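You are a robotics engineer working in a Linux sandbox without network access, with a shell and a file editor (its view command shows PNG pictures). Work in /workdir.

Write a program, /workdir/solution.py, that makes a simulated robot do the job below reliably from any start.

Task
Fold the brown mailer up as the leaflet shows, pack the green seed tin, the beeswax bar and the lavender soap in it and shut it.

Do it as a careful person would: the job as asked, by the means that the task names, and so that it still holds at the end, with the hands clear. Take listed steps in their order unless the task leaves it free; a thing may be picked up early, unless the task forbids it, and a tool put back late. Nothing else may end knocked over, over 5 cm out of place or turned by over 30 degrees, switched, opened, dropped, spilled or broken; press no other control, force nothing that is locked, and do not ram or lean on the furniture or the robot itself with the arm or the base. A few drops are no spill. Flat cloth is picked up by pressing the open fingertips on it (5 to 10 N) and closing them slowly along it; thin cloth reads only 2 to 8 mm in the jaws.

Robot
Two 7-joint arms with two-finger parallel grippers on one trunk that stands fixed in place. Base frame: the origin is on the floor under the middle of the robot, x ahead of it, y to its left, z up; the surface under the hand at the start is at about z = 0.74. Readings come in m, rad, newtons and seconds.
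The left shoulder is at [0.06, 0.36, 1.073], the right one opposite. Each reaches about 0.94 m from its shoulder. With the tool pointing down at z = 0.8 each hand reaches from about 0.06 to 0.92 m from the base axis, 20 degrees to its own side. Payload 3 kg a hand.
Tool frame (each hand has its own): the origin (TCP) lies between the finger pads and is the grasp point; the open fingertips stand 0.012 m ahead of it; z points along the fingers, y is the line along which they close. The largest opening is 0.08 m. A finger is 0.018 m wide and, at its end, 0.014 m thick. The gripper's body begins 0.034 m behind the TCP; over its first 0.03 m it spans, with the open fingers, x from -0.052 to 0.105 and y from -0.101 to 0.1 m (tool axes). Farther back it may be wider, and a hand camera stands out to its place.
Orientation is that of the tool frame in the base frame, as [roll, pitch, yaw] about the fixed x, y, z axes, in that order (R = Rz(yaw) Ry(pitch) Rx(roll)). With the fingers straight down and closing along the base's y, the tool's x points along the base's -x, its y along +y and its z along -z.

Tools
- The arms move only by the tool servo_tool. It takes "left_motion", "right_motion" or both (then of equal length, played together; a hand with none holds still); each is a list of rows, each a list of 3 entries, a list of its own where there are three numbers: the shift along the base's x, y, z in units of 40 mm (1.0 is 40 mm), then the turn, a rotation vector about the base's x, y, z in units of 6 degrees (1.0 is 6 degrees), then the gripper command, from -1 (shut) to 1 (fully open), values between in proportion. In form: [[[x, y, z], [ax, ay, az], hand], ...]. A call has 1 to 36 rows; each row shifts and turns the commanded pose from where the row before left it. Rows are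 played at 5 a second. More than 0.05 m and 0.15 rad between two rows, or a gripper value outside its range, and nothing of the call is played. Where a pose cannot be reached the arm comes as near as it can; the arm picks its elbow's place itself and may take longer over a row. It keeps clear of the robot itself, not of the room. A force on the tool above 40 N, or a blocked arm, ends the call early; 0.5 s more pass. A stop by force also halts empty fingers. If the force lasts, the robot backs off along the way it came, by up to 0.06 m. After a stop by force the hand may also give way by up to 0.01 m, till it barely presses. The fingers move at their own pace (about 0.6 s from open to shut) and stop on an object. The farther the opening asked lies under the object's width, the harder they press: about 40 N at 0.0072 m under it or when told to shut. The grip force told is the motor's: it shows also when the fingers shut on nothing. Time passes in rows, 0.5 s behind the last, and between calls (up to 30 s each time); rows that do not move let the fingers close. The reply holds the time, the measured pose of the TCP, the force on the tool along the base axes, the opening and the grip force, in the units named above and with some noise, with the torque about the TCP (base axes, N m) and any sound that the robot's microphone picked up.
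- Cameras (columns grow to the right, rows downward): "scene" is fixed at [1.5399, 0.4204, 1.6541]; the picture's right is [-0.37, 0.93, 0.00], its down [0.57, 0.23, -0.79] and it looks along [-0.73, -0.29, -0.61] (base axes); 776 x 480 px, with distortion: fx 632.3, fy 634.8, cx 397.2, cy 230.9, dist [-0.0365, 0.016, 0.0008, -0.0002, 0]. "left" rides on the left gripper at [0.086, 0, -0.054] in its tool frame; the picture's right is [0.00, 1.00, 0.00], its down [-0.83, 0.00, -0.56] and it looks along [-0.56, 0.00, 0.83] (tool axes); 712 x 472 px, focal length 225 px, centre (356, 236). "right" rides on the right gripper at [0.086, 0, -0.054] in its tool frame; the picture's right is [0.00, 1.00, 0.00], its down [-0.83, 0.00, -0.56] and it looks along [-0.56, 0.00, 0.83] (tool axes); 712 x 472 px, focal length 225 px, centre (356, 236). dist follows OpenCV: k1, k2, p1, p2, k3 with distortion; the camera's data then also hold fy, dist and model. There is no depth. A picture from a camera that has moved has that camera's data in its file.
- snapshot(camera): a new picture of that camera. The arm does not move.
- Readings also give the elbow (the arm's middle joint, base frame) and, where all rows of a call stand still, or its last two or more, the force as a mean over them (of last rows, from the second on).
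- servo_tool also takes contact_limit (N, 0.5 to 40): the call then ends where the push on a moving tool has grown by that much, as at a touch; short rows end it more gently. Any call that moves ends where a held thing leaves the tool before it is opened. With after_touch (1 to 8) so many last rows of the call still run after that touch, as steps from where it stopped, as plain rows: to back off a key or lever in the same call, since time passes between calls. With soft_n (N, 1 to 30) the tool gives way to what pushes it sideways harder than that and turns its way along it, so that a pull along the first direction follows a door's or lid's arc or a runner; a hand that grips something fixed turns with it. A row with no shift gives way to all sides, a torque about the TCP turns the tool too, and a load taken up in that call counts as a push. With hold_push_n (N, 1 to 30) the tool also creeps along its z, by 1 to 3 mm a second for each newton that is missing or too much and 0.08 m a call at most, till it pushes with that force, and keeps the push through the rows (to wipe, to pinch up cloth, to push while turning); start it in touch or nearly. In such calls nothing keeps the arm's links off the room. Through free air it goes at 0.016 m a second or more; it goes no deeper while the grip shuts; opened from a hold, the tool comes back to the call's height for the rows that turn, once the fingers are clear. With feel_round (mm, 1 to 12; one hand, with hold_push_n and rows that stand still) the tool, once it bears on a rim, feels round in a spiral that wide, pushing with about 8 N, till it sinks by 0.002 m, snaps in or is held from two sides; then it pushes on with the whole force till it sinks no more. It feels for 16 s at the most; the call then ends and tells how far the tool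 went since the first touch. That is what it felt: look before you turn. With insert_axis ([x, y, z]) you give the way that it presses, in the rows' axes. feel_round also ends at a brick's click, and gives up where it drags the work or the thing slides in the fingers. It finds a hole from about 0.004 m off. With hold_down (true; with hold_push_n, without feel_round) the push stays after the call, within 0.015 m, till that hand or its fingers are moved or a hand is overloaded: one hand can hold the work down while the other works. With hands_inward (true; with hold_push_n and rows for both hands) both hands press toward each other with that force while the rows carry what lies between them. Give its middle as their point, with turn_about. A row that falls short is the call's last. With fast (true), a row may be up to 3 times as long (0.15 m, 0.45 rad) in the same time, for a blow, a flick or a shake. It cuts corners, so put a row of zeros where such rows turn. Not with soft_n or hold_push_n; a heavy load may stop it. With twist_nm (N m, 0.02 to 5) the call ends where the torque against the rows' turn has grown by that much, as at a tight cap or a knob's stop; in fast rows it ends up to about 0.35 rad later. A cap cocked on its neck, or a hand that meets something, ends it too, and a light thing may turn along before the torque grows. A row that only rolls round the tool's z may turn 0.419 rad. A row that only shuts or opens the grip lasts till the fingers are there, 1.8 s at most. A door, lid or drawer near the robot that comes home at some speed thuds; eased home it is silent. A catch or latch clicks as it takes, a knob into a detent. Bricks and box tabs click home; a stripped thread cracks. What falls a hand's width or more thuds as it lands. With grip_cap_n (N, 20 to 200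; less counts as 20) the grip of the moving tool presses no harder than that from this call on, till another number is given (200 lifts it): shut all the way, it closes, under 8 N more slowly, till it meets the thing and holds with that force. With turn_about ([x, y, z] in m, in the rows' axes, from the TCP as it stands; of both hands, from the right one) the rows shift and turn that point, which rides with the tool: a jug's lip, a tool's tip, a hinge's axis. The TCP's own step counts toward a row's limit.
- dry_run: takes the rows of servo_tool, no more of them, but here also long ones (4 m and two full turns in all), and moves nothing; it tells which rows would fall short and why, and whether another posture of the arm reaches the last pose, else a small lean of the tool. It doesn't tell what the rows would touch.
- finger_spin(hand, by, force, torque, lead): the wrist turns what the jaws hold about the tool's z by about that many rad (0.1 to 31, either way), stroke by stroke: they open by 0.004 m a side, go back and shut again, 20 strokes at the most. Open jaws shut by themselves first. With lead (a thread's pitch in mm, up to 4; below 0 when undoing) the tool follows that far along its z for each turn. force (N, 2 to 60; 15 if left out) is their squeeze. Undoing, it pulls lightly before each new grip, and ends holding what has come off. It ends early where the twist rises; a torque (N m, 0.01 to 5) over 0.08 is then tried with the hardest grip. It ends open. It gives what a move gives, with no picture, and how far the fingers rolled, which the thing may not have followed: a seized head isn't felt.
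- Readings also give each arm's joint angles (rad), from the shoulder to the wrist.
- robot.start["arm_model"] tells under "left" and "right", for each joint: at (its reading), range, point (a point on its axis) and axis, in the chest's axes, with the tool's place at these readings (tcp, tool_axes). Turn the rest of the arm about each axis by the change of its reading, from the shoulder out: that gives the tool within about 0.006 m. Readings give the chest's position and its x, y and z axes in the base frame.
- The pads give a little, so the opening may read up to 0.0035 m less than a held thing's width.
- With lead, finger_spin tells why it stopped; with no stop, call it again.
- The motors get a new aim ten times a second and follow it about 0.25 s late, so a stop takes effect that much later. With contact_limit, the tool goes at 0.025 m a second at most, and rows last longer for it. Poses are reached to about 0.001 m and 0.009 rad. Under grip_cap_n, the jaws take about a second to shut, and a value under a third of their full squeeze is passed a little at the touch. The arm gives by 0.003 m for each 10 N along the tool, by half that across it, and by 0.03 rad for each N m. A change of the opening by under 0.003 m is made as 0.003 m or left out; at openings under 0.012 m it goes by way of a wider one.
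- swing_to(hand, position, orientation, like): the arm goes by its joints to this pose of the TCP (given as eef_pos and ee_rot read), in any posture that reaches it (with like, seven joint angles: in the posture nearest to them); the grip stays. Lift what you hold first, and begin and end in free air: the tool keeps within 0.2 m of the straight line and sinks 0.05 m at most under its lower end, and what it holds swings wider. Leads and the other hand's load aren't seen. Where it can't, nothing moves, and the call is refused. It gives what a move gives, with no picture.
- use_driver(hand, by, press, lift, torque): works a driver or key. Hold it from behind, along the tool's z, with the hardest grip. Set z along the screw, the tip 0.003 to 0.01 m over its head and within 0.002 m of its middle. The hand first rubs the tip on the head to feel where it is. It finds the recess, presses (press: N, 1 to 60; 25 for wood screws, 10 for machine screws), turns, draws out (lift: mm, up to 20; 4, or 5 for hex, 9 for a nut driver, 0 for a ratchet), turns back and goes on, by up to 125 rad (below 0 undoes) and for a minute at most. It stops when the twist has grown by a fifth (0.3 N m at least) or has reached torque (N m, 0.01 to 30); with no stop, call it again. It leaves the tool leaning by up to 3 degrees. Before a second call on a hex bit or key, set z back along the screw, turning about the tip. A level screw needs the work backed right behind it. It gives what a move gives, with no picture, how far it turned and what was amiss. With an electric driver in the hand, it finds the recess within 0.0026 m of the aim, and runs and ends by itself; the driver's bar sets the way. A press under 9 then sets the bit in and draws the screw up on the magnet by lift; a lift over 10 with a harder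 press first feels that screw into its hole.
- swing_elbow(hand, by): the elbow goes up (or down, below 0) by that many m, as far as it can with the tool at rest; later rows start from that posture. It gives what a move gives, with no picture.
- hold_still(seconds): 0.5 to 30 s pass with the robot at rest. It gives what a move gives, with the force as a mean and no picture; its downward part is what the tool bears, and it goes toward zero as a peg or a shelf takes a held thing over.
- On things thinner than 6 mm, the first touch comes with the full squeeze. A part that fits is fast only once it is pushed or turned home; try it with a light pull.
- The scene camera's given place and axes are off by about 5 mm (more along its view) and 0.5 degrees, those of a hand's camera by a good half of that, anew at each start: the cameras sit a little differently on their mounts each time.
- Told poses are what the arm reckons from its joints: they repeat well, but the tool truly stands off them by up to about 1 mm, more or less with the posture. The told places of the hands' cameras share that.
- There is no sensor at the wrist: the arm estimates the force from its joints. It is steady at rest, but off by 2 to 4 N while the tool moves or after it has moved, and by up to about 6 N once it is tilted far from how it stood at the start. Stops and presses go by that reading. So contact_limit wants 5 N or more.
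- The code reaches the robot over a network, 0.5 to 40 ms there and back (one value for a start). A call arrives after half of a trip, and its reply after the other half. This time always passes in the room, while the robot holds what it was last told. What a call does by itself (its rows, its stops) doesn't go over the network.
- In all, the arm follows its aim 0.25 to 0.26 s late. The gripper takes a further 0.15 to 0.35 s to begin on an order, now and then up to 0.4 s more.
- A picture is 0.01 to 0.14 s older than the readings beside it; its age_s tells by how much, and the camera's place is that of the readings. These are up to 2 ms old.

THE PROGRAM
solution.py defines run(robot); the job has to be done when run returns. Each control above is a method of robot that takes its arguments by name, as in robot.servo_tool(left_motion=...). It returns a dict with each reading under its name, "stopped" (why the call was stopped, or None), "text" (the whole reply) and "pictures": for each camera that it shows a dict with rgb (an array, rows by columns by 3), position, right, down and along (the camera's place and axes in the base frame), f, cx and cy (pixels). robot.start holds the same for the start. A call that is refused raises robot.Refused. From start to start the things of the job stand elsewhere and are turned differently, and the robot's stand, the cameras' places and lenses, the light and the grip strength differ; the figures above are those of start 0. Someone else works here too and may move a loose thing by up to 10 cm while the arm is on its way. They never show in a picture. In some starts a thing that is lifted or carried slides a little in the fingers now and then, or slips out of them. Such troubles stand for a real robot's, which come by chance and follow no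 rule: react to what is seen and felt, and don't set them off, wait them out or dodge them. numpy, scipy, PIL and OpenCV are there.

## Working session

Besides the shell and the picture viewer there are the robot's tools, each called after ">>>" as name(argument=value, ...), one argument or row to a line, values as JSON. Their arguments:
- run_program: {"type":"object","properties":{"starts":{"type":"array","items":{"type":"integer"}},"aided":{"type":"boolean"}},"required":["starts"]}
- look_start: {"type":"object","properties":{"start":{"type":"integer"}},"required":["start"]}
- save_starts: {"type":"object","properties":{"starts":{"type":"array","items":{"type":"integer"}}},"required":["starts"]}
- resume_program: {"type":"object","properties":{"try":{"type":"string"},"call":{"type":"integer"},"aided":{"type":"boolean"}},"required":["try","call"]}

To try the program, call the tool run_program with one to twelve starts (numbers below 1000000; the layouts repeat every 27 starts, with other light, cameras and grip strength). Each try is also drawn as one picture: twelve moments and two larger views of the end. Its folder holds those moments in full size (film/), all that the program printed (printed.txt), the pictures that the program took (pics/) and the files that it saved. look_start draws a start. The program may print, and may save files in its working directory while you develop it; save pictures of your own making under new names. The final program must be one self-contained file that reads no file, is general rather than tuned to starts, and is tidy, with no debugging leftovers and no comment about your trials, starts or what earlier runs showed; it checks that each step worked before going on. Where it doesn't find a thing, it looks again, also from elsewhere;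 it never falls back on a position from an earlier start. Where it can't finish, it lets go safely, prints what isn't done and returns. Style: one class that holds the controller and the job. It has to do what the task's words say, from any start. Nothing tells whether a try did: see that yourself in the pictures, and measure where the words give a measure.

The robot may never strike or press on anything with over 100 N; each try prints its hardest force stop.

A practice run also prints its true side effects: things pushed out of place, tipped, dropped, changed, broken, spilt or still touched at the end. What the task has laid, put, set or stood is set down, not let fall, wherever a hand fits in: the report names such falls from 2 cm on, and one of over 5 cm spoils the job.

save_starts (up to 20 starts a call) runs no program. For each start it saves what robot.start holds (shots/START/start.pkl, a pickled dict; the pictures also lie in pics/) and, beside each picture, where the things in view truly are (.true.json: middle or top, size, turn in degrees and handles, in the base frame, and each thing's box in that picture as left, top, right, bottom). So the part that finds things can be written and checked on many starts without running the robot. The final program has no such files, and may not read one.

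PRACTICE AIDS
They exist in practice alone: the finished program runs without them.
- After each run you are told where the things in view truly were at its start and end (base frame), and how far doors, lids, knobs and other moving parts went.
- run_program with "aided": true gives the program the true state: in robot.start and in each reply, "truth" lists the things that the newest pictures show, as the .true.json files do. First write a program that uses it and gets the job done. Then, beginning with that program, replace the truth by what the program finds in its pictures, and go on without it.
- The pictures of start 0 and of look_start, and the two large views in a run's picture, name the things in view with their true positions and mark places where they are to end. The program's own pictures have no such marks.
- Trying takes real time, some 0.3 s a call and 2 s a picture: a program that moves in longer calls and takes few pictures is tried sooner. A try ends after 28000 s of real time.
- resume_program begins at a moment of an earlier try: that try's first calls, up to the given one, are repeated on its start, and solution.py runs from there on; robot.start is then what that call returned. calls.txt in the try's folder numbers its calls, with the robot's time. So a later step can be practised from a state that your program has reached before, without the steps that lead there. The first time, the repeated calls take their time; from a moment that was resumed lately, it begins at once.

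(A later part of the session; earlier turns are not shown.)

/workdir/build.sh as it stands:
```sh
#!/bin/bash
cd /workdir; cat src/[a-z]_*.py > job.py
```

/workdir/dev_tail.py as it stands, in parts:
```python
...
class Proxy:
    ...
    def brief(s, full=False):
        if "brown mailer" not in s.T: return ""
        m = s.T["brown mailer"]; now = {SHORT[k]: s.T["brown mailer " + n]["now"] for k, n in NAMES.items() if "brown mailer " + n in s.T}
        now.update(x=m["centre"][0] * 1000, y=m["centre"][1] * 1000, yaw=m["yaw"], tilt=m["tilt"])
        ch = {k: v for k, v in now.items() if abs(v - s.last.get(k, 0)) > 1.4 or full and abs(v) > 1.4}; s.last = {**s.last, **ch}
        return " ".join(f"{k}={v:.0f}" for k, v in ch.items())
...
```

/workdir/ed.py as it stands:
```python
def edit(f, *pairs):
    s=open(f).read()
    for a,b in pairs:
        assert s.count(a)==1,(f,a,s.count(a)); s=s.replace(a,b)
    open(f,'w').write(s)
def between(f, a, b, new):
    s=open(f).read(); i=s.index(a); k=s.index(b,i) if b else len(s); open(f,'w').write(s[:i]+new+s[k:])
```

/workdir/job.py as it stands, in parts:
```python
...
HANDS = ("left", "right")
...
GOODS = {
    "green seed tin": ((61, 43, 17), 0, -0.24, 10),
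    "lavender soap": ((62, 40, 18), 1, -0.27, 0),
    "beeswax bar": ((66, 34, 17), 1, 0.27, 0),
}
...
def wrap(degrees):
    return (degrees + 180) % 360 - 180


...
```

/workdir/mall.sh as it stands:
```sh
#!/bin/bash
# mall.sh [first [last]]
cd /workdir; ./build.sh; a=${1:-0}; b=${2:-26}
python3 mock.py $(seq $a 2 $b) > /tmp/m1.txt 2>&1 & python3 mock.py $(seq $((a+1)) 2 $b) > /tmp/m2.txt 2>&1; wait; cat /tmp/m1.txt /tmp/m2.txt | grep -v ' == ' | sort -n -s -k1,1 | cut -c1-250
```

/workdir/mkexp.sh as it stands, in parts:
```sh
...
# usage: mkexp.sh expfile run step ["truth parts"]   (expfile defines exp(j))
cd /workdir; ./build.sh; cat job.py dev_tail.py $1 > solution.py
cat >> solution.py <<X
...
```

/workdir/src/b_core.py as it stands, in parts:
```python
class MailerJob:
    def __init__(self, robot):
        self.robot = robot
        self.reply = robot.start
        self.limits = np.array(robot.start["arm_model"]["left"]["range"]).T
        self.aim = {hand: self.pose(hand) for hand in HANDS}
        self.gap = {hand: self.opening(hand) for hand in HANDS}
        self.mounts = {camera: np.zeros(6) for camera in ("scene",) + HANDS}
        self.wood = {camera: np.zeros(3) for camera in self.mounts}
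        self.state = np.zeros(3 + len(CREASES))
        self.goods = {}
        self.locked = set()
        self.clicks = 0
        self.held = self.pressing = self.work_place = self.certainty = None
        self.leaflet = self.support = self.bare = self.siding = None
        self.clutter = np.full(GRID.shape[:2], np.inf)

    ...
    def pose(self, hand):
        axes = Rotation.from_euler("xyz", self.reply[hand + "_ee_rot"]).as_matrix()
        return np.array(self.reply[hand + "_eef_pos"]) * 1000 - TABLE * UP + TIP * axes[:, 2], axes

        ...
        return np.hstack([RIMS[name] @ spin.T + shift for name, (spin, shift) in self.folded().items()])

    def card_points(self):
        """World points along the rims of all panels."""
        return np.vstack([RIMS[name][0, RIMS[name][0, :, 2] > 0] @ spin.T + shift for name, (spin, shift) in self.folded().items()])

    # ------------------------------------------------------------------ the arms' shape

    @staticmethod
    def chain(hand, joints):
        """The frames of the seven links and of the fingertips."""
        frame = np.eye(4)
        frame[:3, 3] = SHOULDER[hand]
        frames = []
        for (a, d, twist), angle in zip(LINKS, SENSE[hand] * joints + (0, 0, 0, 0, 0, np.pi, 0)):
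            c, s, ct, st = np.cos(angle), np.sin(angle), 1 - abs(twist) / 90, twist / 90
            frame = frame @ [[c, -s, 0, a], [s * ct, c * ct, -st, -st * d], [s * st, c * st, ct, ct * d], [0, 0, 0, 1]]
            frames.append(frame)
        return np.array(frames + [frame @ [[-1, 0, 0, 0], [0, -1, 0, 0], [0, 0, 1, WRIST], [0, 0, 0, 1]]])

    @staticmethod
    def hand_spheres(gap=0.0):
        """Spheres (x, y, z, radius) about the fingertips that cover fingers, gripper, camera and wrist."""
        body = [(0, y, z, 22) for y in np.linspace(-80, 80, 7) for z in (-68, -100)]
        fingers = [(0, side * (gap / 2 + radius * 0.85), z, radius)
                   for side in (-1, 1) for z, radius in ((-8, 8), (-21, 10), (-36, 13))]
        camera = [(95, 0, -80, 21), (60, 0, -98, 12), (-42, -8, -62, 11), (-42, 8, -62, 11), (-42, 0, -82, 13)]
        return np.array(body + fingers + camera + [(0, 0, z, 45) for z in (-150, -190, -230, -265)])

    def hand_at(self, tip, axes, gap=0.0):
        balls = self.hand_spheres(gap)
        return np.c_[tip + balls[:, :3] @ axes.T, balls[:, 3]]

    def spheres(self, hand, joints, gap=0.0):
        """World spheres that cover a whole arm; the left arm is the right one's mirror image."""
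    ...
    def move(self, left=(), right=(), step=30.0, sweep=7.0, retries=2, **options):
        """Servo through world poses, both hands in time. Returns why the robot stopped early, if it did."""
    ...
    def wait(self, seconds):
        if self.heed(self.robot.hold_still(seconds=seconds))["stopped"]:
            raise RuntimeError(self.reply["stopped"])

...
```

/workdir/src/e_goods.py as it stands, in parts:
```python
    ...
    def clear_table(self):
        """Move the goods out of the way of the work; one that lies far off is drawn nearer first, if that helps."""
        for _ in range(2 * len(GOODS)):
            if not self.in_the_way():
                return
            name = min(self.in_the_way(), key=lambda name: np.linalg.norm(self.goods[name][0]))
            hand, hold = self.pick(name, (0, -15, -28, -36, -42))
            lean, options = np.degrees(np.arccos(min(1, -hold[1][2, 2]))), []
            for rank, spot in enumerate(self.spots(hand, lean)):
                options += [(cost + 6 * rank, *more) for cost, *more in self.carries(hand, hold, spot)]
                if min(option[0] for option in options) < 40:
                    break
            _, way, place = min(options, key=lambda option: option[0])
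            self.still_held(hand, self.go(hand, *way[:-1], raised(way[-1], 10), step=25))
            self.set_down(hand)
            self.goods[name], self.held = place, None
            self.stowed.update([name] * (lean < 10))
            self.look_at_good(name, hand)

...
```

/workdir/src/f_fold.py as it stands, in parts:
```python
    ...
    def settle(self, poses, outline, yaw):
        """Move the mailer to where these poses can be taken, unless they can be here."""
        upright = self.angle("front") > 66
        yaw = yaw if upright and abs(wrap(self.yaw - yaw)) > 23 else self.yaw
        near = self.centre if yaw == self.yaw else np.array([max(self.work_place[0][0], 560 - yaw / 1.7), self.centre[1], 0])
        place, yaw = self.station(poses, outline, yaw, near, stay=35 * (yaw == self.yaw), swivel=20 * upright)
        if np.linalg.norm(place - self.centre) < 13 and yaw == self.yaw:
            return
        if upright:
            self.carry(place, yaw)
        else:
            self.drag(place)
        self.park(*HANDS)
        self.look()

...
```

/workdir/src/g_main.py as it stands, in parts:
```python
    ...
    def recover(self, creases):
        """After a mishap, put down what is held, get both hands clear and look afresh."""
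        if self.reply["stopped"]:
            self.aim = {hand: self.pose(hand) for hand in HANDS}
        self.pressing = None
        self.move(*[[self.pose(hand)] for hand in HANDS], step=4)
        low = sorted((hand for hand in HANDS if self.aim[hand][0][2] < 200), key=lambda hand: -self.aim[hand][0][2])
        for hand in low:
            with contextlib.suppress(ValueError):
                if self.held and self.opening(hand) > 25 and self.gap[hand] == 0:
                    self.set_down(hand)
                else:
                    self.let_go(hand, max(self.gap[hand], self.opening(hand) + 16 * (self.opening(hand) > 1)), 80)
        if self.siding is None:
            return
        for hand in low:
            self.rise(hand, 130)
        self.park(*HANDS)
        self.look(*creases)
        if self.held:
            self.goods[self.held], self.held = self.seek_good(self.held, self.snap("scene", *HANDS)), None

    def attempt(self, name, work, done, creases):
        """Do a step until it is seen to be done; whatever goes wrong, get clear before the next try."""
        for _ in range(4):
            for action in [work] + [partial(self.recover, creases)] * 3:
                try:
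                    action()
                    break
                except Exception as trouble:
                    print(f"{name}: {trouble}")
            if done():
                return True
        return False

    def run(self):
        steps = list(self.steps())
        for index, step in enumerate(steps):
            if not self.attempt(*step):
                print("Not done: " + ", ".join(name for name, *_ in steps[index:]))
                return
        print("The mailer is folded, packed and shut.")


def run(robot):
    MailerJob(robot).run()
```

```bash
cd /workdir && sed -n 321,610p src/f_fold.py
```

```text
        leaning = down(-90, -22)
        holder = np.array([-10.0, -22, 14]), leaning
        outside = front(32, 70, 22)
        self.settle({"right": [(np.array([-10, -22, 3]), down(-90)), outside, front(90), front(150, 47, 35)],
                     "left": [back(8, 215), back(160, 47, 26)]}, BLANK, 0)
        under = [back(8, 215), back(10, 150), back(15, 110), back(25, 75)]
        self.pin("right", -10, -22, down(-90), 12, holder, outside, front(90), front(150), partner=[under[0], back(90), back(150)])
        self.press("right", 19, self.world(holder)[1])
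        self.come("left", raised(under[0], 160), *under, back(90))
        self.work("left", *under)
        self.work("left", back(40, 55), *map(back, (55, 70, 85, 100, 115, 130, 138, 144, 150)), step=6)
        self.wait(2)
        self.lift_off(14)
        self.work("right", (np.array([-10, -55, 70]), leaning), (np.array([0, -105, 75]), leaning), outside, step=12)
        self.work("left", back(148, 47, 34), back(152, 47, 30), back(156, 47, 28), back(160, 47, 26), step=3, sweep=2.5)
        self.wait(8)
        self.work("right", front(42, 55, 26), front(60, 47, 34), *map(front, (75, 90, 105, 120)), step=5, sweep=3)
        self.move([self.world(back(*values)) for values in ((152, 47, 32), (144, 47, 38), (136,))],
                  [self.world(front(*values)) for values in ((128,), (136,), (143, 47, 40))], step=5, sweep=3)
        self.work("right", front(149, 47, 37), front(153, 47, 35), step=5, sweep=3)
        self.wait(12)
        ease = ((130,), (110,), (90,), (70, 50, 34), (45, 65, 25))
        self.move([self.world(back(*values)) for values in ease], [self.world(front(*values)) for values in ease], step=10)
        self.move([self.world(back(30, 110, 35)), self.world(back(40, 200, 25))], [self.world(front(60, 110, 15))])
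        self.expect({"front": 86, "back": 85, "lid": -17})
        self.expect({(ear, side): -11 for ear in ("front ear", "back ear") for side in (1, -1)})
        self.park(*HANDS)
        self.look("front", "back", "lid")

    # ------------------------------------------------------------------ ears and side walls

    def fold_ears(self, side):
        """Hold the front wall with one hand and bend both ears of a side in with the other."""
        hand = "right" if side > 0 else "left"

        def back(angle, radius, height, swivel, lean_y, lean_x, wall):
            return self.on_ear(side, 1, wall, angle, radius, height, down(-90 + side * swivel, lean_y, side * lean_x))

        def front(angle, radius, height, lean_y, lean_x):
            return self.on_ear(side, -1, 87, angle, radius, height, down(-90, lean_y, side * lean_x))

        def beside(x, y, z, axes=down(-90 + side * 20, -2, 25 * side)):
            return np.array([side * x, y, z]), axes, 0

        behind = [beside(175, 30, 100), beside(160, 60, 30), beside(158, 81, 16), beside(135, 81, 15)]
        backs = [back(*values) for values in (
            (15, 43, 14, 20, 0, 25, 85), (30, 41, 14, 15, 2, 25, 88), (45, 40, 14, 5, 0, 25, 88), (60, 39, 14, 0, -8, 25, 88),
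            (75, 38, 15, 0, -13, 23, 88), (90, 36, 16, 0, -14, 20, 88), (120, 33, 18, 0, -14, 10, 83),
            (140, 31, 21, 0, -14, 5, 76), (155, 31, 23, 0, -12, 2, 70), (165, 31, 25, 0, -10, 0, 66))]
        fronts = [front(*values) for values in (
            (-28, 38, 24, -3, 18), (0, 36, 24, -3, 18), (30, 35, 24, -3, 20), (60, 34, 24, -3, 22), (90, 34, 24, -3, 22),
            (120, 33, 24, 0, 16), (140, 33, 26, 0, 12), (155, 33, 28, 2, 10), (165, 33, 29, 3, 8))]
        poses = self.roll_poses(side)
        poses[hand] += [behind[2], backs[-1], fronts[0]]
        self.settle(poses, FLAPS, -90)
        way = behind + backs[::3] + fronts[::4]
        self.take_hold(OTHER[hand], partial(self.front_hold, OTHER[hand]), partner=way)
        self.come(hand, *way)
        self.look()
        if self.angle(("back ear", side)) < 80:
            self.work(hand, *behind[1:], step=12)
            self.work(hand, *backs, step=7)
            self.wait(10)
            self.work(hand, *backs[7:4:-1], beside(120, 8, 25, down(-90, -14, 20 * side)), beside(135, -20, 75, fronts[0][1]), step=9)
            self.expect({("back ear", side): 97, "back": 69})
        if self.angle(("front ear", side)) < 80:
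            self.work(hand, raised(fronts[0], 50), fronts[0], step=15)
            self.work(hand, *fronts[1:], step=7)
            self.wait(10)
            self.work(hand, *fronts[6:3:-1], beside(120, -22, 30, fronts[4][1]), beside(135, -30, 100, fronts[4][1]), step=9)
            self.expect({("front ear", side): 98})
        self.let_go(OTHER[hand])
        self.park(*HANDS)
        self.look(("back ear", side), ("front ear", side), "back")

    def right_back_wall(self, hand):
        """Bending the ears has pushed the back wall out: pull it upright again by one of them."""
        side = -SIDE[hand]
        crease = np.array([0, 51.5, 1.5])

        def on_ear(wall):
            spin = turn(x=wall - 69)
            return crease + spin @ (side * 86, -9.5, 40.5), spin @ down(-90, 8)

        wall = self.angle("back")
        self.come(hand, (*raised(on_ear(wall), 55), 28), on_ear(wall), on_ear(97))
        self.work(hand, on_ear(wall), step=10)
        self.grip(hand, 0, 20)
        self.work(hand, *map(on_ear, np.linspace(wall, 97, 4)), step=4, sweep=4)
        self.wait(8)
        self.grip(hand, 24)
        self.shift(hand, back=45, step=12)
        self.expect({"back": 85, ("back ear", side): 91})

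    def roll_poses(self, side):
        hand = "right" if side > 0 else "left"
        return {hand: [self.on_flap(side, 0, 0, 56.4, 25, 10, 10, -22, out=15), self.astride(side, 96, 10, 20)],
                OTHER[hand]: [self.front_hold(OTHER[hand])]}

    def roll_side(self, side):
        """Stand a side flap up, roll it over the ears and press its tab into the slot in the floor."""
        hand = "right" if side > 0 else "left"
        holder, clicks = OTHER[hand], self.clicks
        self.settle(self.roll_poses(side), FLAPS, -90)
        self.take_hold(holder, partial(self.front_hold, holder), partner=self.roll_poses(side)[hand])
        if self.angle("back") < 82:
            self.right_back_wall(hand)

        def flap(*values, **named):
            return self.on_flap(side, *values, **named)

        under = flap(0, 0, 56.4, 25, 10, 10, -22, out=15)
        if self.angle(("outer", side)) < 25:
            self.come(hand, raised(under, 70), under, flap(60, 40, 44, 18), self.astride(side, 96, 10, 20))
            self.look()
            hold = self.local(self.aim[holder][0]), turn(z=-self.yaw) @ self.aim[holder][1]
            self.move(**{hand: [self.world(under)], holder: [self.world(self.tilted(side, 10, hold))]}, step=12, sweep=2)
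            lift = ((0, 0, 10, 10), (10, 2, 11, 7), (20, 8, 11, 3), (30, 15, 11, 0), (42, 24, 11, 0))
            self.move(**{hand: [self.world(flap(outer, bend, 56.4, 25, deeper, tilt, -22)) for outer, bend, deeper, tilt in lift],
                         holder: [self.world(self.tilted(side, values[3], hold)) for values in lift]}, step=6, sweep=1.2)
            over = ((52, 33, 22, -18), (62, 42, 18, -12), (75, 52, 12, -6), (88, 65, 6, 0), (92, 80, 3, 0))
            self.work(hand, *[flap(outer, bend, 44, lean, y=y) for outer, bend, lean, y in over], step=8)
            self.wait(5)
            self.work(hand, flap(75, 62, 44, 10), flap(60, 52, 44, 12), flap(45, 45, 44, 12), flap(45, 45, 44, 12, out=25), step=12)
        else:
            self.come(hand, raised(flap(35, 45, 44, 12, out=35), 80), self.astride(side, 96, 10, 20))
            self.work(hand, flap(35, 45, 44, 12, out=35), step=12)
        self.work(hand, flap(45, 45, 44, 12, out=25, gap=54), step=12)
        self.grip(hand, 54)
        self.work(hand, *[flap(outer, bend, 46, 12, gap=54) for outer, bend in ((50, 50), (62, 55), (78, 65), (88, 78))], step=8)
        self.work(hand, self.astride(side, 103, 50, 54, 12), self.astride(side, 96.5, 48, 54, 12), step=4)
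        for x, z, gap, lean in ((96.5, 38, 52, 6), (96.5, 30, 42, 0), (96.5, 24, 32, 0), (96, 21, 22, 0), (96, 21, 15, 0)):
            self.insist(hand, self.astride(side, x, z, gap, lean), step=4)
            self.grip(hand, gap)
        self.insist(hand, self.astride(side, 95.5, 21, 10), step=4)
        self.grip(hand, 0, 20)
        self.insist(hand, self.astride(side, 95.5, 9, 10), step=1.5)
        self.grip(hand, 24)
        upright = down(-90)
        self.work(hand, (np.array([side * 90, 0, 30]), upright), (np.array([side * 88, 0, 85]), upright), step=10)
        self.grip(hand, 0)
        square = {(part, side): 90 for part in ("outer", "top", "inner", "front ear", "back ear")}
        self.expect({**square, "front": 89, "back": 89})
        self.let_go(holder)
        self.work(hand, (np.array([side * 88, 0, 68]), upright), step=10)
        for z in (53, 49.5, 46.5):
            self.work(hand, (np.array([side * 88, 0, z]), upright), step=1.5)
            if self.clicks > clicks:
                self.locked.update(square)
                break
        self.work(hand, (np.array([side * 88, 0, 62]), upright), (np.array([side * 88, 0, 100]), upright), step=12)
        self.park(*HANDS)
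        self.look(("outer", side))

    def insist(self, hand, pose, **options):
        """Go to a pose about the mailer, also where the card slides in the jaws on the way."""
        for _ in range(4):
            if not self.work(hand, pose, **options):
                return

    # ------------------------------------------------------------------ the lid

    def fold_wing(self, side):
        """Hold the far side wall and bend a wing round until it springs back to just inside square."""
        hand = "right" if side > 0 else "left"
        lid = self.angle("lid")

        def wing(*values, **named):
            return self.on_wing(side, *values, **named)

        start = min(-25, self.angle(("wing", side)) - 25)
        behind = [wing(start, 48, 38, lid, 0, out=45), wing(start, 48, 38, lid, 0)]
        # A flat wing draws the lid forward at first; one that has been bent before only pushes it back.
        drawn = (4, 10, 12, 12, 2, -5, -9, -11) if self.angle(("wing", side)) < 45 else (0, 0, 0, 0, -6, -12, -17, -20)
        way = [wing(angle, height, radius, lid + by, swivel) for by, (angle, height, radius, swivel) in zip(drawn, (
            (10, 48, 38, 0), (30, 45, 37, -5), (55, 40, 35, -20), (90, 34, 33, -45),
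            (120, 30, 32, -62), (140, 30, 32, -72), (150, 30, 32, -78), (155, 30, 32, -79)))]
        self.settle({hand: [behind[0], way[3], way[-1]], OTHER[hand]: [self.side_hold(OTHER[hand])]}, BOX, -90)
        self.take_hold(OTHER[hand], partial(self.side_hold, OTHER[hand]), partner=behind + way[1::2])
        self.come(hand, (np.array([side * 200, -20, 140]), behind[0][1], 0), *behind, *way[1::2])
        self.look()
        self.work(hand, behind[0])
        self.work(hand, behind[1], *way, step=8)
        self.wait(10)
        clear = wing(75, 34, 38, lid + 2, -45)
        self.work(hand, way[5], way[4], wing(90, 34, 33, lid + 2, -45), clear, step=10)
        self.work(hand, (clear[0] + (side * 60, -60, 30), clear[1]))
        self.expect({("wing", side): 96})
        self.let_go(OTHER[hand], 32)
        self.park(*HANDS)
        self.look(("wing", side), "lid")

    def fold_tuck(self):
        """Take the tuck flap by its faces and turn it forward."""
        way = [self.round_tuck(*values) for values in ((-28, 25), (-30, 50), (-30, 75), (-30, 90), (-30, 100))]
        poses = [self.round_tuck(-17, 0), *way[::2]]
        self.settle({"left": poses, "right": [self.side_hold("right")]}, BOX, -90)
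        self.take_hold("right", partial(self.side_hold, "right"), partner=poses)
        self.take_hold("left", lambda: self.round_tuck(self.angle("lid"), self.angle("tuck")), *way[::2])
        self.work("left", *way, step=8, sweep=4.5)
        self.wait(8)
        self.work("left", self.round_tuck(-28, 80), self.round_tuck(-26, 60), step=8, sweep=4.5)
        self.let_go("left")
        self.expect({"tuck": 53})
        self.let_go("right", 32)
        self.park(*HANDS)
        self.look("tuck", "lid")

    def shut(self):
        """Bring the lid down with one hand, steady it with the other while the flap is tucked in, and press it home."""
        def stop(z, y=64.5):
            return np.array([0, y, z]), down(90, 2), 0

        def on_top(z):
            return np.array([0, -37, z]), down(-90, -25), 0

        self.settle({"right": [self.on_tuck(-17, 53, 30, 0, 50), self.on_tuck(69, 111, 24, 30, deeper=-22), on_top(60)],
                     "left": [stop(11), stop(130, 100)]}, BOX, 0)
        lid, tuck = self.angle("lid"), self.angle("tuck")
        farther = [values for values in ((4, 70, 34, 0), (20, 76, 34, 0), (35, 78, 34, 0), (45, 78, 34, 10)) if values[0] > lid + 12]
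        sweep = [self.on_tuck(*values) for values in ((lid, tuck, 34, 0), (lid + 8, tuck + 9, 34, 0), *farther, (50, 78, 32, 15))]
        self.come("right", raised(self.on_tuck(lid, tuck, 30, 0, 15), 40), *sweep[::2], self.on_tuck(52, 118, 30, 30), on_top(60),
                  partner=[stop(130, 120), stop(11)])
        self.work("right", self.on_tuck(lid, tuck, 30, 0, 15))
        self.work("right", *sweep, step=8)
        self.expect({"lid": 52, "tuck": 62})
        self.come("left", stop(130, 120), stop(11))
        self.look("lid", "tuck")
        self.work("left", stop(90, 78), step=20)
        self.work("left", stop(44, 78), stop(44), stop(34), step=5)
        afresh = ((48, 50, 26, 10, 6), (48, 50, 34, 5, 6), (50, 62, 34, 5), (50, 78, 32, 15))
        self.work("right", *[self.on_tuck(*values) for values in afresh], step=5)
        lag = 0.0
        for values, z in (((52, 95, 30, 25), 34), ((52, 110, 30, 30), 34), ((52, 118, 30, 30), 34), ((52, 118, 30, 30), 34),
                          ((57, 117, 28, 30), 29.5), ((62, 115, 26, 30), 25), ((66, 113, 25, 30), 21.5), ((69, 111, 24, 30), 19)):
            self.move([self.world(stop(z))], [self.world(self.on_tuck(*values, deeper=lag))], step=4)
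            give = {hand: self.local(self.pose(hand)[0]) - self.local(self.aim[hand][0]) for hand in HANDS}
            lag = give["left"][1] - give["right"][1]
            if lag > 14:
                raise RuntimeError("the tuck flap does not give")
        toward = turn(z=self.yaw)[:, 1]
        self.shift("right", -18 * toward, step=4)
        self.shift("right", -22 * toward + 40 * UP, step=10)
        self.work("left", stop(11), step=3)
        self.work("right", on_top(110))
        self.work("right", on_top(85), step=8)
        self.work("right", on_top(60), step=2.5)
        self.work("left", stop(11, 72), stop(100, 85), step=20)
        self.wait(5)
        self.work("right", on_top(75), step=3)
        self.work("right", on_top(120))
        self.expect({"lid": 91, "tuck": 92})
        self.park(*HANDS)
        self.look("lid", "tuck")

    # ------------------------------------------------------------------ the job

    def steps(self):
        """The job in the leaflet's order: what each step is, how it is done, how to tell that it is, and the creases it works."""
        def laid_out():
            return abs(wrap(self.yaw - self.work_place[1])) < 9 and np.linalg.norm(self.centre - self.work_place[0]) < 25

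        def within(low, high, *creases):
            return lambda: all(low < self.angle(crease) < high for crease in creases)

        yield "finding the things", self.survey, lambda: self.siding is not None, ()
        yield "making room", self.clear_table, lambda: not self.in_the_way(), ()
        yield "laying the blank out", self.lay_out, laid_out, ()
        yield "raising the front wall", self.fold_front, within(68, 100, "front"), ("front",)
        yield "creasing the back wall", self.crease_back, within(28, 100, "back"), ("front", "back")
        yield "standing both walls up", self.fold_walls, within(79, 100, "front", "back"), ("front", "back", "lid")
        for side in (1, -1):
            ears = ("back ear", side), ("front ear", side)
            yield "folding the ears in", partial(self.fold_ears, side), within(84, 125, *ears), ("back", *ears)
        for side in (-1, 1):
            flap = ("outer", side), ("top", side), ("inner", side)
            yield "locking a side wall", partial(self.roll_side, side), partial(self.locked.issuperset, flap), ("back", *flap)
        for side in (1, -1):
            yield "folding a wing", partial(self.fold_wing, side), within(86, 115, ("wing", side)), ("lid", ("wing", side))
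        yield "folding the tuck flap", self.fold_tuck, within(35, 90, "tuck"), ("lid", "tuck")
        for name in PLACES:
            yield "packing the " + name, partial(self.pack, name), lambda name=name: name not in self.goods, ()
        yield "shutting the lid", self.shut, lambda: self.angle("lid") > 86 and self.angle("tuck") > 72, ("lid", "tuck")
```

```bash
cd /workdir && cat > /tmp/e7.py <<'EOF'
from ed import *
edit('src/b_core.py',('        self.locked = set()\n','        self.stowed = set()\n        self.locked = set()\n'))
edit('src/e_goods.py',('''            self.stowed.update([name] * (lean < 10))
''','''            if lean < 10:
                self.stowed.add(name)
'''))
edit('src/g_main.py',
('''        self.move(*[[self.pose(hand)] for hand in HANDS], step=4)
''','''        self.move(*[[self.pose(hand)] for hand in HANDS], step=4)
        self.wait(1)
'''))
between('src/g_main.py','    def attempt(self','    def run(self):','''    @staticmethod
    def tried(name, action):
        try:
            action()
        except Exception as trouble:
            print(f"{name}: {trouble}")
            return False
        return True

    def attempt(self, name, work, done, creases):
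        """Do a step until it is seen to be done; whatever goes wrong, get clear before the next try."""
        for _ in range(6):
            if not any(self.tried(name, action) for action in [work] + [partial(self.recover, creases)] * 4):
                return False
            if done():
                return True
        return False

''')
edit('dev_tail.py',('''        ch = {k: v for k, v in now.items()''','''        for k, t in s.T.items():
            if k in GOODS or k == "mailer leaflet": now.update({k.split()[-1] + "X": t["centre"][0] * 1000, k.split()[-1] + "Y": t["centre"][1] * 1000})
        ch = {k: v for k, v in now.items()'''))
EOF
PYTHONPATH=. python3 /tmp/e7.py && cp -r src bak/src_074pre && time ./mall.sh 0 53
```

```text
 4 standing both walls up [ 666. -134.   -4.] c31 1s link=12[lw6-card fold_walls:1453]
 7 standing both walls up [566. 107. -20.] c29 1s miss=-38[fold_walls:1466] FAIL the right hand is held back fold_walls:1466 NOTDONE
16 folding a wing         [ 613.  151. -110.] c17 1s room=-11[fold_wing:1624]
19 packing the beeswax ba [613. 110. -90.] c15 0s room=-1[pick:1004<put_in:1105<pack:1092]
25 standing both walls up [435. 293. -10.] c30 1s arms=-38[Lbox-Rwrist lift_off:467<drag:1245<settle:1233<fold_walls:1446]
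29 folding the tuck flap  [ 613.   88. -110.] c15 1s  FAIL no free way for the left hand travel:533<take_hold:1205<fold_tuck:1641 NOTDONE
30 folding the tuck flap  [ 613.   54. -110.] c16 1s  FAIL no free way for the left hand travel:533<take_hold:1205<fold_tuck:1641 NOTDONE
32 folding the tuck flap  [ 601.   36. -110.] c16 1s  FAIL no free way for the left hand travel:533<take_hold:1205<fold_tuck:1641 NOTDONE
34 folding the tuck flap  [ 613.  192. -110.] c15 1s  FAIL no free way for the left hand travel:533<take_hold:1205<fold_tuck:1641 NOTDONE
36 folding the tuck flap  [ 613.   43. -110.] c16 1s  FAIL no free way for the left hand travel:533<take_hold:1205<fold_tuck:1641 NOTDONE
41 packing the lavender s [613.  37. -90.] c18 1s miss=-18[rise:445<put_in:1106<pack:1092]
42 packing the green seed [ 601.  205. -100.] c17 0s room=2[pick:1004<put_in:1105<pack:1092]
43 folding a wing         [ 613.  149. -110.] c17 1s room=-18[fold_wing:1624]
44 folding the tuck flap  [ 613.   66. -110.] c16 1s  FAIL no free way for the left hand travel:533<take_hold:1205<fold_tuck:1641 NOTDONE
46 packing the beeswax ba [ 613.   77. -110.] c16 1s room=-1[pick:1004<put_in:1105<pack:1092]
48 folding the tuck flap  [ 613.    4. -110.] c16 1s  FAIL no free way for the left hand travel:533<take_hold:1205<fold_tuck:1641 NOTDONE
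53 folding a wing         [613. 109. 250.] c19 1s miss=-14[fold_wing:1625]
53 folding the tuck flap  [613. 109. 250.] c15 1s  FAIL no free way for the left hand travel:533<take_hold:1205<fold_tuck:1641 NOTDONE
real	6m48.979s
user	13m22.114s
sys	0m1.350s
```

```bash
cd /workdir && cat > /tmp/e8.py <<'EOF'
from ed import *
edit('src/f_fold.py',('abs(wrap(self.yaw - yaw)) > 23','abs(wrap(self.yaw - yaw - 5)) > 18'))
EOF
PYTHONPATH=. python3 /tmp/e8.py && ./build.sh && cat mock.py && (python3 mock.py -v 7 25 > /tmp/m1.txt & python3 mock.py -v 4 29 > /tmp/m2.txt; wait; cat /tmp/m1.txt /tmp/m2.txt | cut -c1-220)
```

```text
import pickle,sys,time,inspect,os,json,warnings
os.environ['OMP_NUM_THREADS']=os.environ['OPENBLAS_NUM_THREADS']='1'
from job import *
from t0 import truth
np.set_printoptions(precision=0,suppress=True,linewidth=200); cv2.setNumThreads(1)
class Refused(Exception): pass
class Fake:
    Refused=Refused
    def __init__(s,S):
        s.start=S; s.q={h:np.array(S[h+'_joint angles']) for h in HANDS}; s.gap={h:80. for h in HANDS}; s.hold={h:0 for h in HANDS}
        s.cmd={}; s.calls=0; s.t=0; s.w={}
    def bind(s,j):
        assert len(j.spheres("left",s.q["left"]))-len(j.hand_spheres())==ARM
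        s.j=j
        for h in HANDS: s.sync(h)
        j.reply=s.out(); j.aim={h:j.pose(h) for h in HANDS}
    def sync(s,h):
        F=s.j.chain(h,s.q[h])[7]; s.cmd[h]=(F[:3,3]-TIP*F[:3,2],F[:3,:3])
    trace=None
    def out(s,hs=()):
        if s.trace and s.step.startswith(s.trace):
            w='<'.join(f"{f[0].f_code.co_name}:{f[0].f_lineno}" for f in s.stack() if f[0].f_code.co_name not in('move','go','work','come','attempt','run','shift','grip') and f[0].f_code.co_filename.endswith('job.py'))
            for h in hs:
                F=s.j.chain(h,s.q[h])[7]; print('   ',h[0],F[:3,3],f"cam {bearing(F[:3,0]):.0f} lean {np.degrees(np.arccos(min(1,-F[2,2]))):.0f}",s.q[h]*100,w)
        o={'stopped':None,'text':'heard: click','clock':s.t}
        for h in HANDS:
            F=s.j.chain(h,s.q[h])[7]
            o[h+'_eef_pos']=(F[:3,3]-TIP*F[:3,2]+TABLE*UP)/1000; o[h+'_ee_rot']=Rotation.from_matrix(F[:3,:3]).as_euler('xyz')
            o[h+'_joint angles']=s.q[h].copy(); o[h+'_finger_gap']=max(s.gap[h],s.hold[h])/1000; o[h+'_wrist_force']=[0,0,0]
        return o
    def note(s,k,v,tag=''):
        if v<s.w.get(k,(1e9,))[0]:
            s.w[k]=(v,tag+'<'.join(f"{f.function}:{f.lineno}" for f in [inspect.getframeinfo(x[0],0) for x in s.stack()] if f.function not in('move','go','work','come','attempt','run','shift','grip') and f.filename.endswith('job.py')) if v<s.lim[k] else '')
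    lim={'arms':4,'room':3,'miss':-2,'link':15,'joint':-1,'card':0}
    def stack(s):
        f=sys._getframe(); o=[]
        while f: o.append((f,)); f=f.f_back
        return o
    def check(s,hs,swing=False):
        j=s.j; B={h:j.spheres(h,s.q[h],max(s.gap[h],s.hold[h])) for h in HANDS}
        n=len(j.hand_spheres()); D=np.linalg.norm(B['left'][:,None,:3]-B['right'][:,:3],axis=2)-B['left'][:,3:]-B['right'][:,3]
        nm=['upper']*4+['elbow']*3+['fore']*3+['bar']*4+['bulge']+['w6']*2+['body']*14+['finger']*6+['cam']*2+['box']*3+['wrist']*4
        a,b=np.unravel_index(D.argmin(),D.shape); s.note('arms',D.min(),f'L{nm[a]}-R{nm[b]} ')
        for h in hs:
            b=B[h]
            if j.clutter is not None: s.note('room',(j.room(b[:,:3],GOODS if 'pick' in [f[0].f_code.co_name for f in s.stack()] or s.step in('making room',) else ())-b[:,3]).min())
            card=j.card_points(); card=np.c_[card,np.zeros(len(card))]
            cols=np.array([(*SHOULDER[side][:2], z, 70) for side in HANDS for z in (20, 100, 180)])
            for tag,v,o in(('table',b[:-n,2]-b[:-n,3],0),('card',j.apart(b[2:-n],card),2),('col',j.apart(b[2:],cols),2)): s.note('link',v.min(),f'{h[0]}{nm[o+v.argmin()]}-{tag} ')
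            if swing: s.note('card',j.apart(b,card).min())
            v=100*np.abs(s.q[h]-j.limits).min(0); s.note('joint',v.min(),f'{h[0]}{v.argmin()+1} ')
    def servo_tool(s,left_motion=None,right_motion=None,**kw):
        M={h:m for h,m in zip(HANDS,(left_motion,right_motion)) if m}; n=len(next(iter(M.values()))); acc=0
        assert n<=36 and all(len(m)==n for m in M.values())
        s.calls+=1; s.t+=n*.2+.5
        for i in range(n):
            for h in M:
                d,a,g=M[h][i]; d=np.array(d)*40; a=np.array(a)*6
                assert np.linalg.norm(d)<=50 and np.linalg.norm(a)<=8.59 and -1<=g<=1,(d,a,g)
                p,R=s.cmd[h]; s.cmd[h]=(p+d,turn(*a)@R); acc+=np.linalg.norm(d)+3*np.linalg.norm(a); g=(g+1)*40
                if g==0 and s.gap[h]>0:
                    fs={f[0].f_code.co_name:f[0] for f in s.stack()}
                    s.hold[h]=fs['pick'].f_locals['width'] if 'pick' in fs else 3 if 'take_hold' in fs else 0
                if g>s.hold[h]: s.hold[h]=0
                s.gap[h]=g
            if acc>25 or i==n-1:
                acc=0
                for h in M:
                    p,R=s.cmd[h]
                    if 'hold_push_n' in kw: p=p+R[:,2]*(p[2]+TIP*R[2,2]-3)/-R[2,2]; s.cmd[h]=(p,R)
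                    s.q[h],miss=s.j.solve(h,(p+TIP*R[:,2],R),s.q[h]); s.note('miss',-miss)
                s.check(M)
        return s.out(M)
    def swing_to(s,hand,position,orientation,like):
        R=Rotation.from_euler('xyz',orientation).as_matrix(); p=np.array(position)*1000-TABLE*UP
        q,miss=s.j.solve(hand,(p+TIP*R[:,2],R),np.array(like)); q0=s.q[hand]; s.calls+=1; s.t+=4
        if miss>3: raise Refused('reach')
        for t in np.linspace(0.1,1,10): s.q[hand]=q0+(q-q0)*t; s.check([hand],True)
        s.sync(hand); return s.out([hand])
    def hold_still(s,seconds): s.calls+=1; s.t+=seconds; return s.out()
class Mock(MailerJob):
    def survey(s):
        T=truth(s.n); f=f'shots/{s.n}/maps.pkl'; m=T['brown mailer']; s.state[:3]=*np.array(m['centre'][:2])*1000,m['yaw']
        for n in GOODS: s.goods[n]=(np.array([*T[n]['centre'][:2],0])*1000,T[n]['yaw'])
        if not os.path.exists(f):
            V=[s.view(c,p) for c,p in s.robot.start['pictures'].items()]; cov=s.map_table(V); s.map_clutter(cov)
            pickle.dump((s.leaflet,s.support,s.clutter),open(f,'wb'))
        s.leaflet,s.support,s.clutter=pickle.load(open(f,'rb'))
        if 'mailer leaflet' in T:
            l=T['mailer leaflet']; s.leaflet=(np.array([*l['centre'][:2],0])*1000-turn(z=l['yaw'])@[0,96.5,0],l['yaw'])
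        if s.n not in(4,12):
            s.support=s.distance_to((GRID[...,0]<215)|(GRID[...,1]>s.leaflet[0][1]+420)); s.clutter=s.distance_to(GRID[...,0]>1010)
        if s.var:
            g=np.random.default_rng(s.var); s.lid=g.uniform(-31,-17); st=s.state.copy()
            for _ in range(200):
                s.state[:3]=st[:3]+(*g.uniform(-25,25,2),g.uniform(-12,12))
                if s.room(s.card_points()).min()>4: break
            else: s.state[:]=st
            name=list(GOODS)[g.integers(3)]; c0,y0=s.goods[name]; D=s.distance_to(s.footprint())
            for _ in range(200):
                a=g.uniform(0,360); c=c0+g.uniform(30,100)*np.array([cos(a),sin(a),0])
                if min(s.at(D,c),s.room(c,[name]),s.at(s.support,c))>42 and min(np.linalg.norm(c[:2]-SHOULDER[h][:2]) for h in HANDS)<max(840,min(np.linalg.norm(c0[:2]-SHOULDER[h][:2]) for h in HANDS)): s.goods[name]=c,y0+g.uniform(-30,30); break
        x,y,_=s.world((PIVOT,np.eye(3)))[0]
        s.move(*[[raised(s.aim[h],max(0,330-s.aim[h][0][2]))] for h in HANDS],step=40)
        for ahead,camera in((max(x-190,380),135),(min(x+50,660),45)):
            s.move(*[[(np.array([ahead,y+190*SIDE[h],330]),down(camera*SIDE[h]))] for h in HANDS],step=40)
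        s.plan_work()
    def look(s,*c):
        s.looks+=1
        if s.var and c==('front','back','lid'): s.expect({'lid':s.lid})
    def look_at_good(s,*a): s.looks+=.33; return 0
    def check_packed(s,*a): pass
    def attempt(s,name,work,done,creases):
        r=s.robot; r.w={}; r.step=name; t=time.time(); c=r.calls; err=''
        try: work()
        except (RuntimeError,ValueError,Refused) as e:
            import traceback; err=f' FAIL {e} '+'<'.join(f"{f.name}:{f.lineno}" for f in traceback.extract_tb(e.__traceback__)[:0:-1] if f.name not in('move','go','work','come'))
        bad=' '.join(f"{k}={v[0]:.0f}[{v[1]}]" for k,v in r.w.items() if v[0]<r.lim[k])
        if bad or err or s.verbose or not done(): print(f"{s.var or s.n:2} {name[:22]:22} {s.state[:3]} c{r.calls-c} {time.time()-t:.0f}s {bad}{err}{'' if done() else ' NOTDONE'}",flush=True)
        return not err
if __name__=='__main__':
    v='-v' in sys.argv; Fake.trace=tuple(a[2:] for a in sys.argv if a.startswith('-t')); Fake.step=''
    for n in [int(a) for a in sys.argv[1:] if a.isdigit()] or range(27):
        r=Fake(pickle.load(open(f'shots/{n%27}/start.pkl','rb'))); j=Mock(r); j.n=n%27; j.var=n*(n>26); j.looks=0; j.verbose=v; r.bind(j); t=time.time()
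        import io,contextlib,builtins,job
        job.print=lambda *a:None
        j.run(); print(f"{n:2} == calls {r.calls} looks {j.looks:.0f} robot {r.t:.0f}s cpu {time.time()-t:.0f}s",flush=True)
 7 finding the things     [ 551.  177. -148.] c3 0s 
 7 making room            [ 551.  177. -148.] c52 5s 
 7 laying the blank out   [555. 167.  -0.] c22 3s 
 7 raising the front wall [555. 167.  -0.] c19 0s 
 7 creasing the back wall [566.  83. -20.] c32 1s 
 7 standing both walls up [566. 107. -20.] c29 1s miss=-38[fold_walls:1466] FAIL the right hand is held back fold_walls:1466 NOTDONE
 7 == calls 157 looks 26 robot 391s cpu 10s
25 finding the things     [589. 232.  22.] c3 0s 
25 making room            [589. 232.  22.] c45 4s 
25 laying the blank out   [567. 221.   0.] c18 1s 
25 raising the front wall [567. 221.   0.] c19 0s 
25 creasing the back wall [411. 125. -10.] c34 1s 
25 standing both walls up [435. 293. -10.] c30 1s arms=-38[Lbox-Rwrist lift_off:467<drag:1245<settle:1233<fold_walls:1446]
25 folding the ears in    [ 577.  293. -110.] c31 2s 
25 folding the ears in    [613. 281. -90.] c31 2s 
25 locking a side wall    [613. 281. -90.] c49 1s 
25 locking a side wall    [ 601.  293. -110.] c51 2s 
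25 folding a wing         [613. 281. -90.] c31 2s 
25 folding a wing         [613. 281. -90.] c16 1s 
25 folding the tuck flap  [613. 281. -90.] c21 1s 
25 packing the lavender s [613. 281. -90.] c18 1s 
25 packing the green seed [613. 281. -90.] c17 1s 
25 packing the beeswax ba [613. 281. -90.] c17 1s 
25 shutting the lid       [488. 162.  -0.] c39 2s 
25 == calls 470 looks 64 robot 1076s cpu 21s
 4 finding the things     [632. 202. -95.] c3 0s 
 4 making room            [632. 202. -95.] c33 2s 
 4 laying the blank out   [642. 130.  -4.] c25 2s 
 4 raising the front wall [642. 130.  -4.] c19 0s 
 4 creasing the back wall [654. -74.  -4.] c31 1s 
 4 standing both walls up [ 666. -134.   -4.] c31 1s link=12[lw6-card fold_walls:1453]
 4 folding the ears in    [692. -86. -90.] c31 2s 
 4 folding the ears in    [692. -86. -90.] c19 1s 
 4 locking a side wall    [692. -86. -90.] c49 1s 
 4 locking a side wall    [692. -86. -90.] c39 0s 
 4 folding a wing         [692. -86. -90.] c19 1s 
 4 folding a wing         [692. -86. -90.] c21 1s 
 4 folding the tuck flap  [692. -74. -80.] c33 1s 
 4 packing the lavender s [692. -74. -80.] c18 1s 
 4 packing the green seed [692. -74. -80.] c20 1s 
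 4 packing the beeswax ba [692. -74. -80.] c16 1s 
 4 shutting the lid       [656. -74.  -0.] c40 1s 
 4 == calls 447 looks 63 robot 1028s cpu 17s
29 finding the things     [541. 110. 168.] c3 0s 
29 making room            [541. 110. 168.] c32 3s 
29 laying the blank out   [569.  76.   0.] c30 3s 
29 raising the front wall [569.  76.   0.] c19 1s 
29 creasing the back wall [569.  76.   0.] c24 1s 
29 standing both walls up [569.  76.   0.] c22 1s 
29 folding the ears in    [ 613.   88. -110.] c31 2s 
29 folding the ears in    [613.  76. -90.] c33 2s 
29 locking a side wall    [613.  76. -90.] c49 1s 
29 locking a side wall    [ 613.   88. -110.] c51 1s 
29 folding a wing         [613.  88. -90.] c31 2s 
29 folding a wing         [613.  88. -90.] c19 1s 
29 folding the tuck flap  [613.  88. -90.] c21 1s 
29 packing the lavender s [613.  88. -90.] c18 0s 
29 packing the green seed [613.  88. -90.] c17 0s 
29 packing the beeswax ba [613.  88. -90.] c15 0s 
29 shutting the lid       [560.  64.   0.] c38 1s 
29 == calls 453 looks 63 robot 1054s cpu 18s
```

```bash
cd /workdir && sed -n 1466p job.py && python3 mock.py -v -tstanding 7 | cut -c1-200 | tail -32; python3 mock.py -v -tstanding 25 | cut -c1-200 | grep -B3 -A14 creasing
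```

```text
        self.move([self.world(back(30, 110, 35)), self.world(back(40, 200, 25))], [self.world(front(60, 110, 15))])
 7 creasing the back wall [566.  83. -20.] c32 1s 
    l [506. 350. 315.] cam 111 lean 18 [  -9.  -28.   -1.  239.   35.  108. -149.] travel:521<park:548<drag:1241<settle:1233<fold_walls:1446
    r [564.  76.  91.] cam -110 lean 0 [ 71.  65.  -0. 175.   0.  75. -51.] travel:521<pin:1366<drag:1242<settle:1233<fold_walls:1446
    r [564.  76.  11.] cam -110 lean 0 [ 71.  81.  -0. 171.   0.  63. -51.] pin:1368<drag:1242<settle:1233<fold_walls:1446
    r [564.  76.   2.] cam -110 lean 0 [ 71.  82.  -0. 170.   0.  62. -51.] press:460<pin:1369<drag:1242<settle:1233<fold_walls:1446
    r [564.  76.  -1.] cam -110 lean 0 [ 71.  83.  -0. 170.   0.  61. -51.] press:460<pin:1369<drag:1242<settle:1233<fold_walls:1446
    r [564. 101.  -1.] cam -110 lean 0 [ 74.  88.   0. 161.  -0.  66. -48.] drag:1243<settle:1233<fold_walls:1446
    r [564. 101. 110.] cam -110 lean 0 [ 74.  66.   0. 167.  -0.  82. -48.] lift_off:467<drag:1245<settle:1233<fold_walls:1446
    r [506. -93. 315.] cam -111 lean 18 [ 43. -14.   3. 229.  37.  89. -98.] travel:521<park:548<settle:1234<fold_walls:1446
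    l [506. 307. 315.] cam 111 lean 18 [   1.  -29.   -1.  241.   36.  105. -141.] travel:521<park:548<settle:1234<fold_walls:1446
    r [549.  90.  91.] cam -110 lean 0 [107.  68. -36. 174.  32.  78. -67.] travel:521<pin:1366<fold_walls:1449
    r [549.  90.  11.] cam -110 lean 0 [103.  84. -31. 170.  37.  66. -70.] pin:1368<fold_walls:1449
    r [549.  90.   1.] cam -110 lean 0 [102.  86. -30. 169.  38.  65. -70.] press:460<pin:1369<fold_walls:1449
    r [549.  90.  -4.] cam -110 lean 0 [102.  87. -30. 169.  38.  64. -71.] press:460<pin:1369<fold_walls:1449
    r [549.  90. -11.] cam -110 lean 22 [  68.   82.   12.  188.   71.   13. -117.] press:460<fold_walls:1450
    r [549.  90. -18.] cam -110 lean 22 [  67.   84.   13.  187.   71.   13. -117.] press:460<fold_walls:1450
    l [660. 361. 185.] cam 70 lean 42 [ -29.   55.   11.  169.   57.  137. -236.] travel:521<fold_walls:1451
    l [610. 226.  26.] cam 70 lean 42 [ -15.   70.   21.  192.   71.   93. -244.] fold_walls:1452
    l [572. 124.  21.] cam 70 lean 42 [  -4.   69.   31.  201.   82.   76. -240.] fold_walls:1453
    r [549.  90.  24.] cam -110 lean 22 [  71.   73.    8.  193.   69.   18. -113.] lift_off:467<fold_walls:1455
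    r [525.  -5.  34.] cam -110 lean 22 [  47.   58.   25.  219.   86.    9. -142.] fold_walls:1456
    l [572. 121.  16.] cam 70 lean 26 [  16.   62.   20.  208.   66.   57. -218.] fold_walls:1457
    r [554.  74.  38.] cam -110 lean 42 [ -13.  109.  101.  197.  101.  -32. -201.] fold_walls:1459
    l [575. 130.  30.] cam 70 lean 42 [  -5.   66.   31.  202.   81.   78. -239.] fold_walls:1460
    r [559.  87.  26.] cam -110 lean 40 [   0.  103.   89.  190.  109.  -25. -199.] fold_walls:1460
    r [561.  91.  20.] cam -110 lean 35 [  33.   85.   52.  186.  119.   -4. -184.] fold_walls:1462
    l [603. 206.  43.] cam 70 lean 25 [   4.   57.   15.  206.   57.   69. -223.] fold_walls:1465
    r [530.   8.  43.] cam -110 lean 25 [ -11.  106.  102.  175.  196.  -58. -293.] fold_walls:1465
    l [640. 307. 126.] cam 70 lean 25 [  -8.   46.    7.  196.   47.   95. -226.] fold_walls:1466
    r [546.  16.  93.] cam -110 lean 21 [  29.   81.   46.  150.  286.  -58. -358.] fold_walls:1466
 7 standing both walls up [566. 107. -20.] c29 1s miss=-38[fold_walls:1466] FAIL the right hand is held back fold_walls:1466 NOTDONE
 7 == calls 157 looks 26 robot 391s cpu 10s
25 making room            [589. 232.  22.] c45 4s 
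25 laying the blank out   [567. 221.   0.] c18 1s 
25 raising the front wall [567. 221.   0.] c19 0s 
25 creasing the back wall [411. 125. -10.] c34 1s 
    r [409. 118.  91.] cam -100 lean 0 [ 94.  47.  -0. 206.   0.  61. -46.] travel:521<pin:1366<drag:1242<settle:1233<fold_walls:1446
    r [409. 118.  11.] cam -100 lean 0 [ 94.  65.  -0. 202.   0.  47. -46.] pin:1368<drag:1242<settle:1233<fold_walls:1446
    r [409. 118.   2.] cam -100 lean 0 [ 94.  67.  -0. 202.   0.  46. -46.] press:460<pin:1369<drag:1242<settle:1233<fold_walls:1446
    r [409. 118.  -1.] cam -100 lean 0 [ 94.  68.  -0. 201.   0.  45. -46.] press:460<pin:1369<drag:1242<settle:1233<fold_walls:1446
    r [435. 299.  -1.] cam -100 lean 0 [105. 112.   0. 114.  -0.  89. -34.] drag:1243<settle:1233<fold_walls:1446
    r [435. 299. 110.] cam -100 lean 0 [105.  91.   0. 121.  -0. 102. -35.] lift_off:467<drag:1245<settle:1233<fold_walls:1446
    r [440.  93. 315.] cam -111 lean 18 [ 78.   2.   4. 212.  30.  78. -59.] travel:521<park:548<settle:1234<fold_walls:1446
    l [440. 493. 315.] cam 111 lean 18 [ -44.  -35.   -3.  244.   29.  121. -181.] travel:521<park:548<settle:1234<fold_walls:1446
    r [421. 273.  91.] cam -100 lean 0 [105.  83.  -0. 141.   0.  90. -35.] travel:521<pin:1366<fold_walls:1449
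    r [421. 273.  11.] cam -100 lean 0 [105.  98.  -0. 136.   0.  80. -35.] pin:1368<fold_walls:1449
    r [421. 273.   1.] cam -100 lean 0 [105. 100.  -0. 135.   0.  79. -35.] press:460<pin:1369<fold_walls:1449
    r [421. 273.  -4.] cam -100 lean 0 [105. 101.  -0. 134.   0.  78. -35.] press:460<pin:1369<fold_walls:1449
    r [421. 273. -11.] cam -100 lean 22 [ 89.  95.  17. 167.  10.  18. -52.] press:460<fold_walls:1450
    r [421. 273. -18.] cam -100 lean 22 [ 89.  97.  17. 166.   9.  17. -53.] press:460<fold_walls:1450
```

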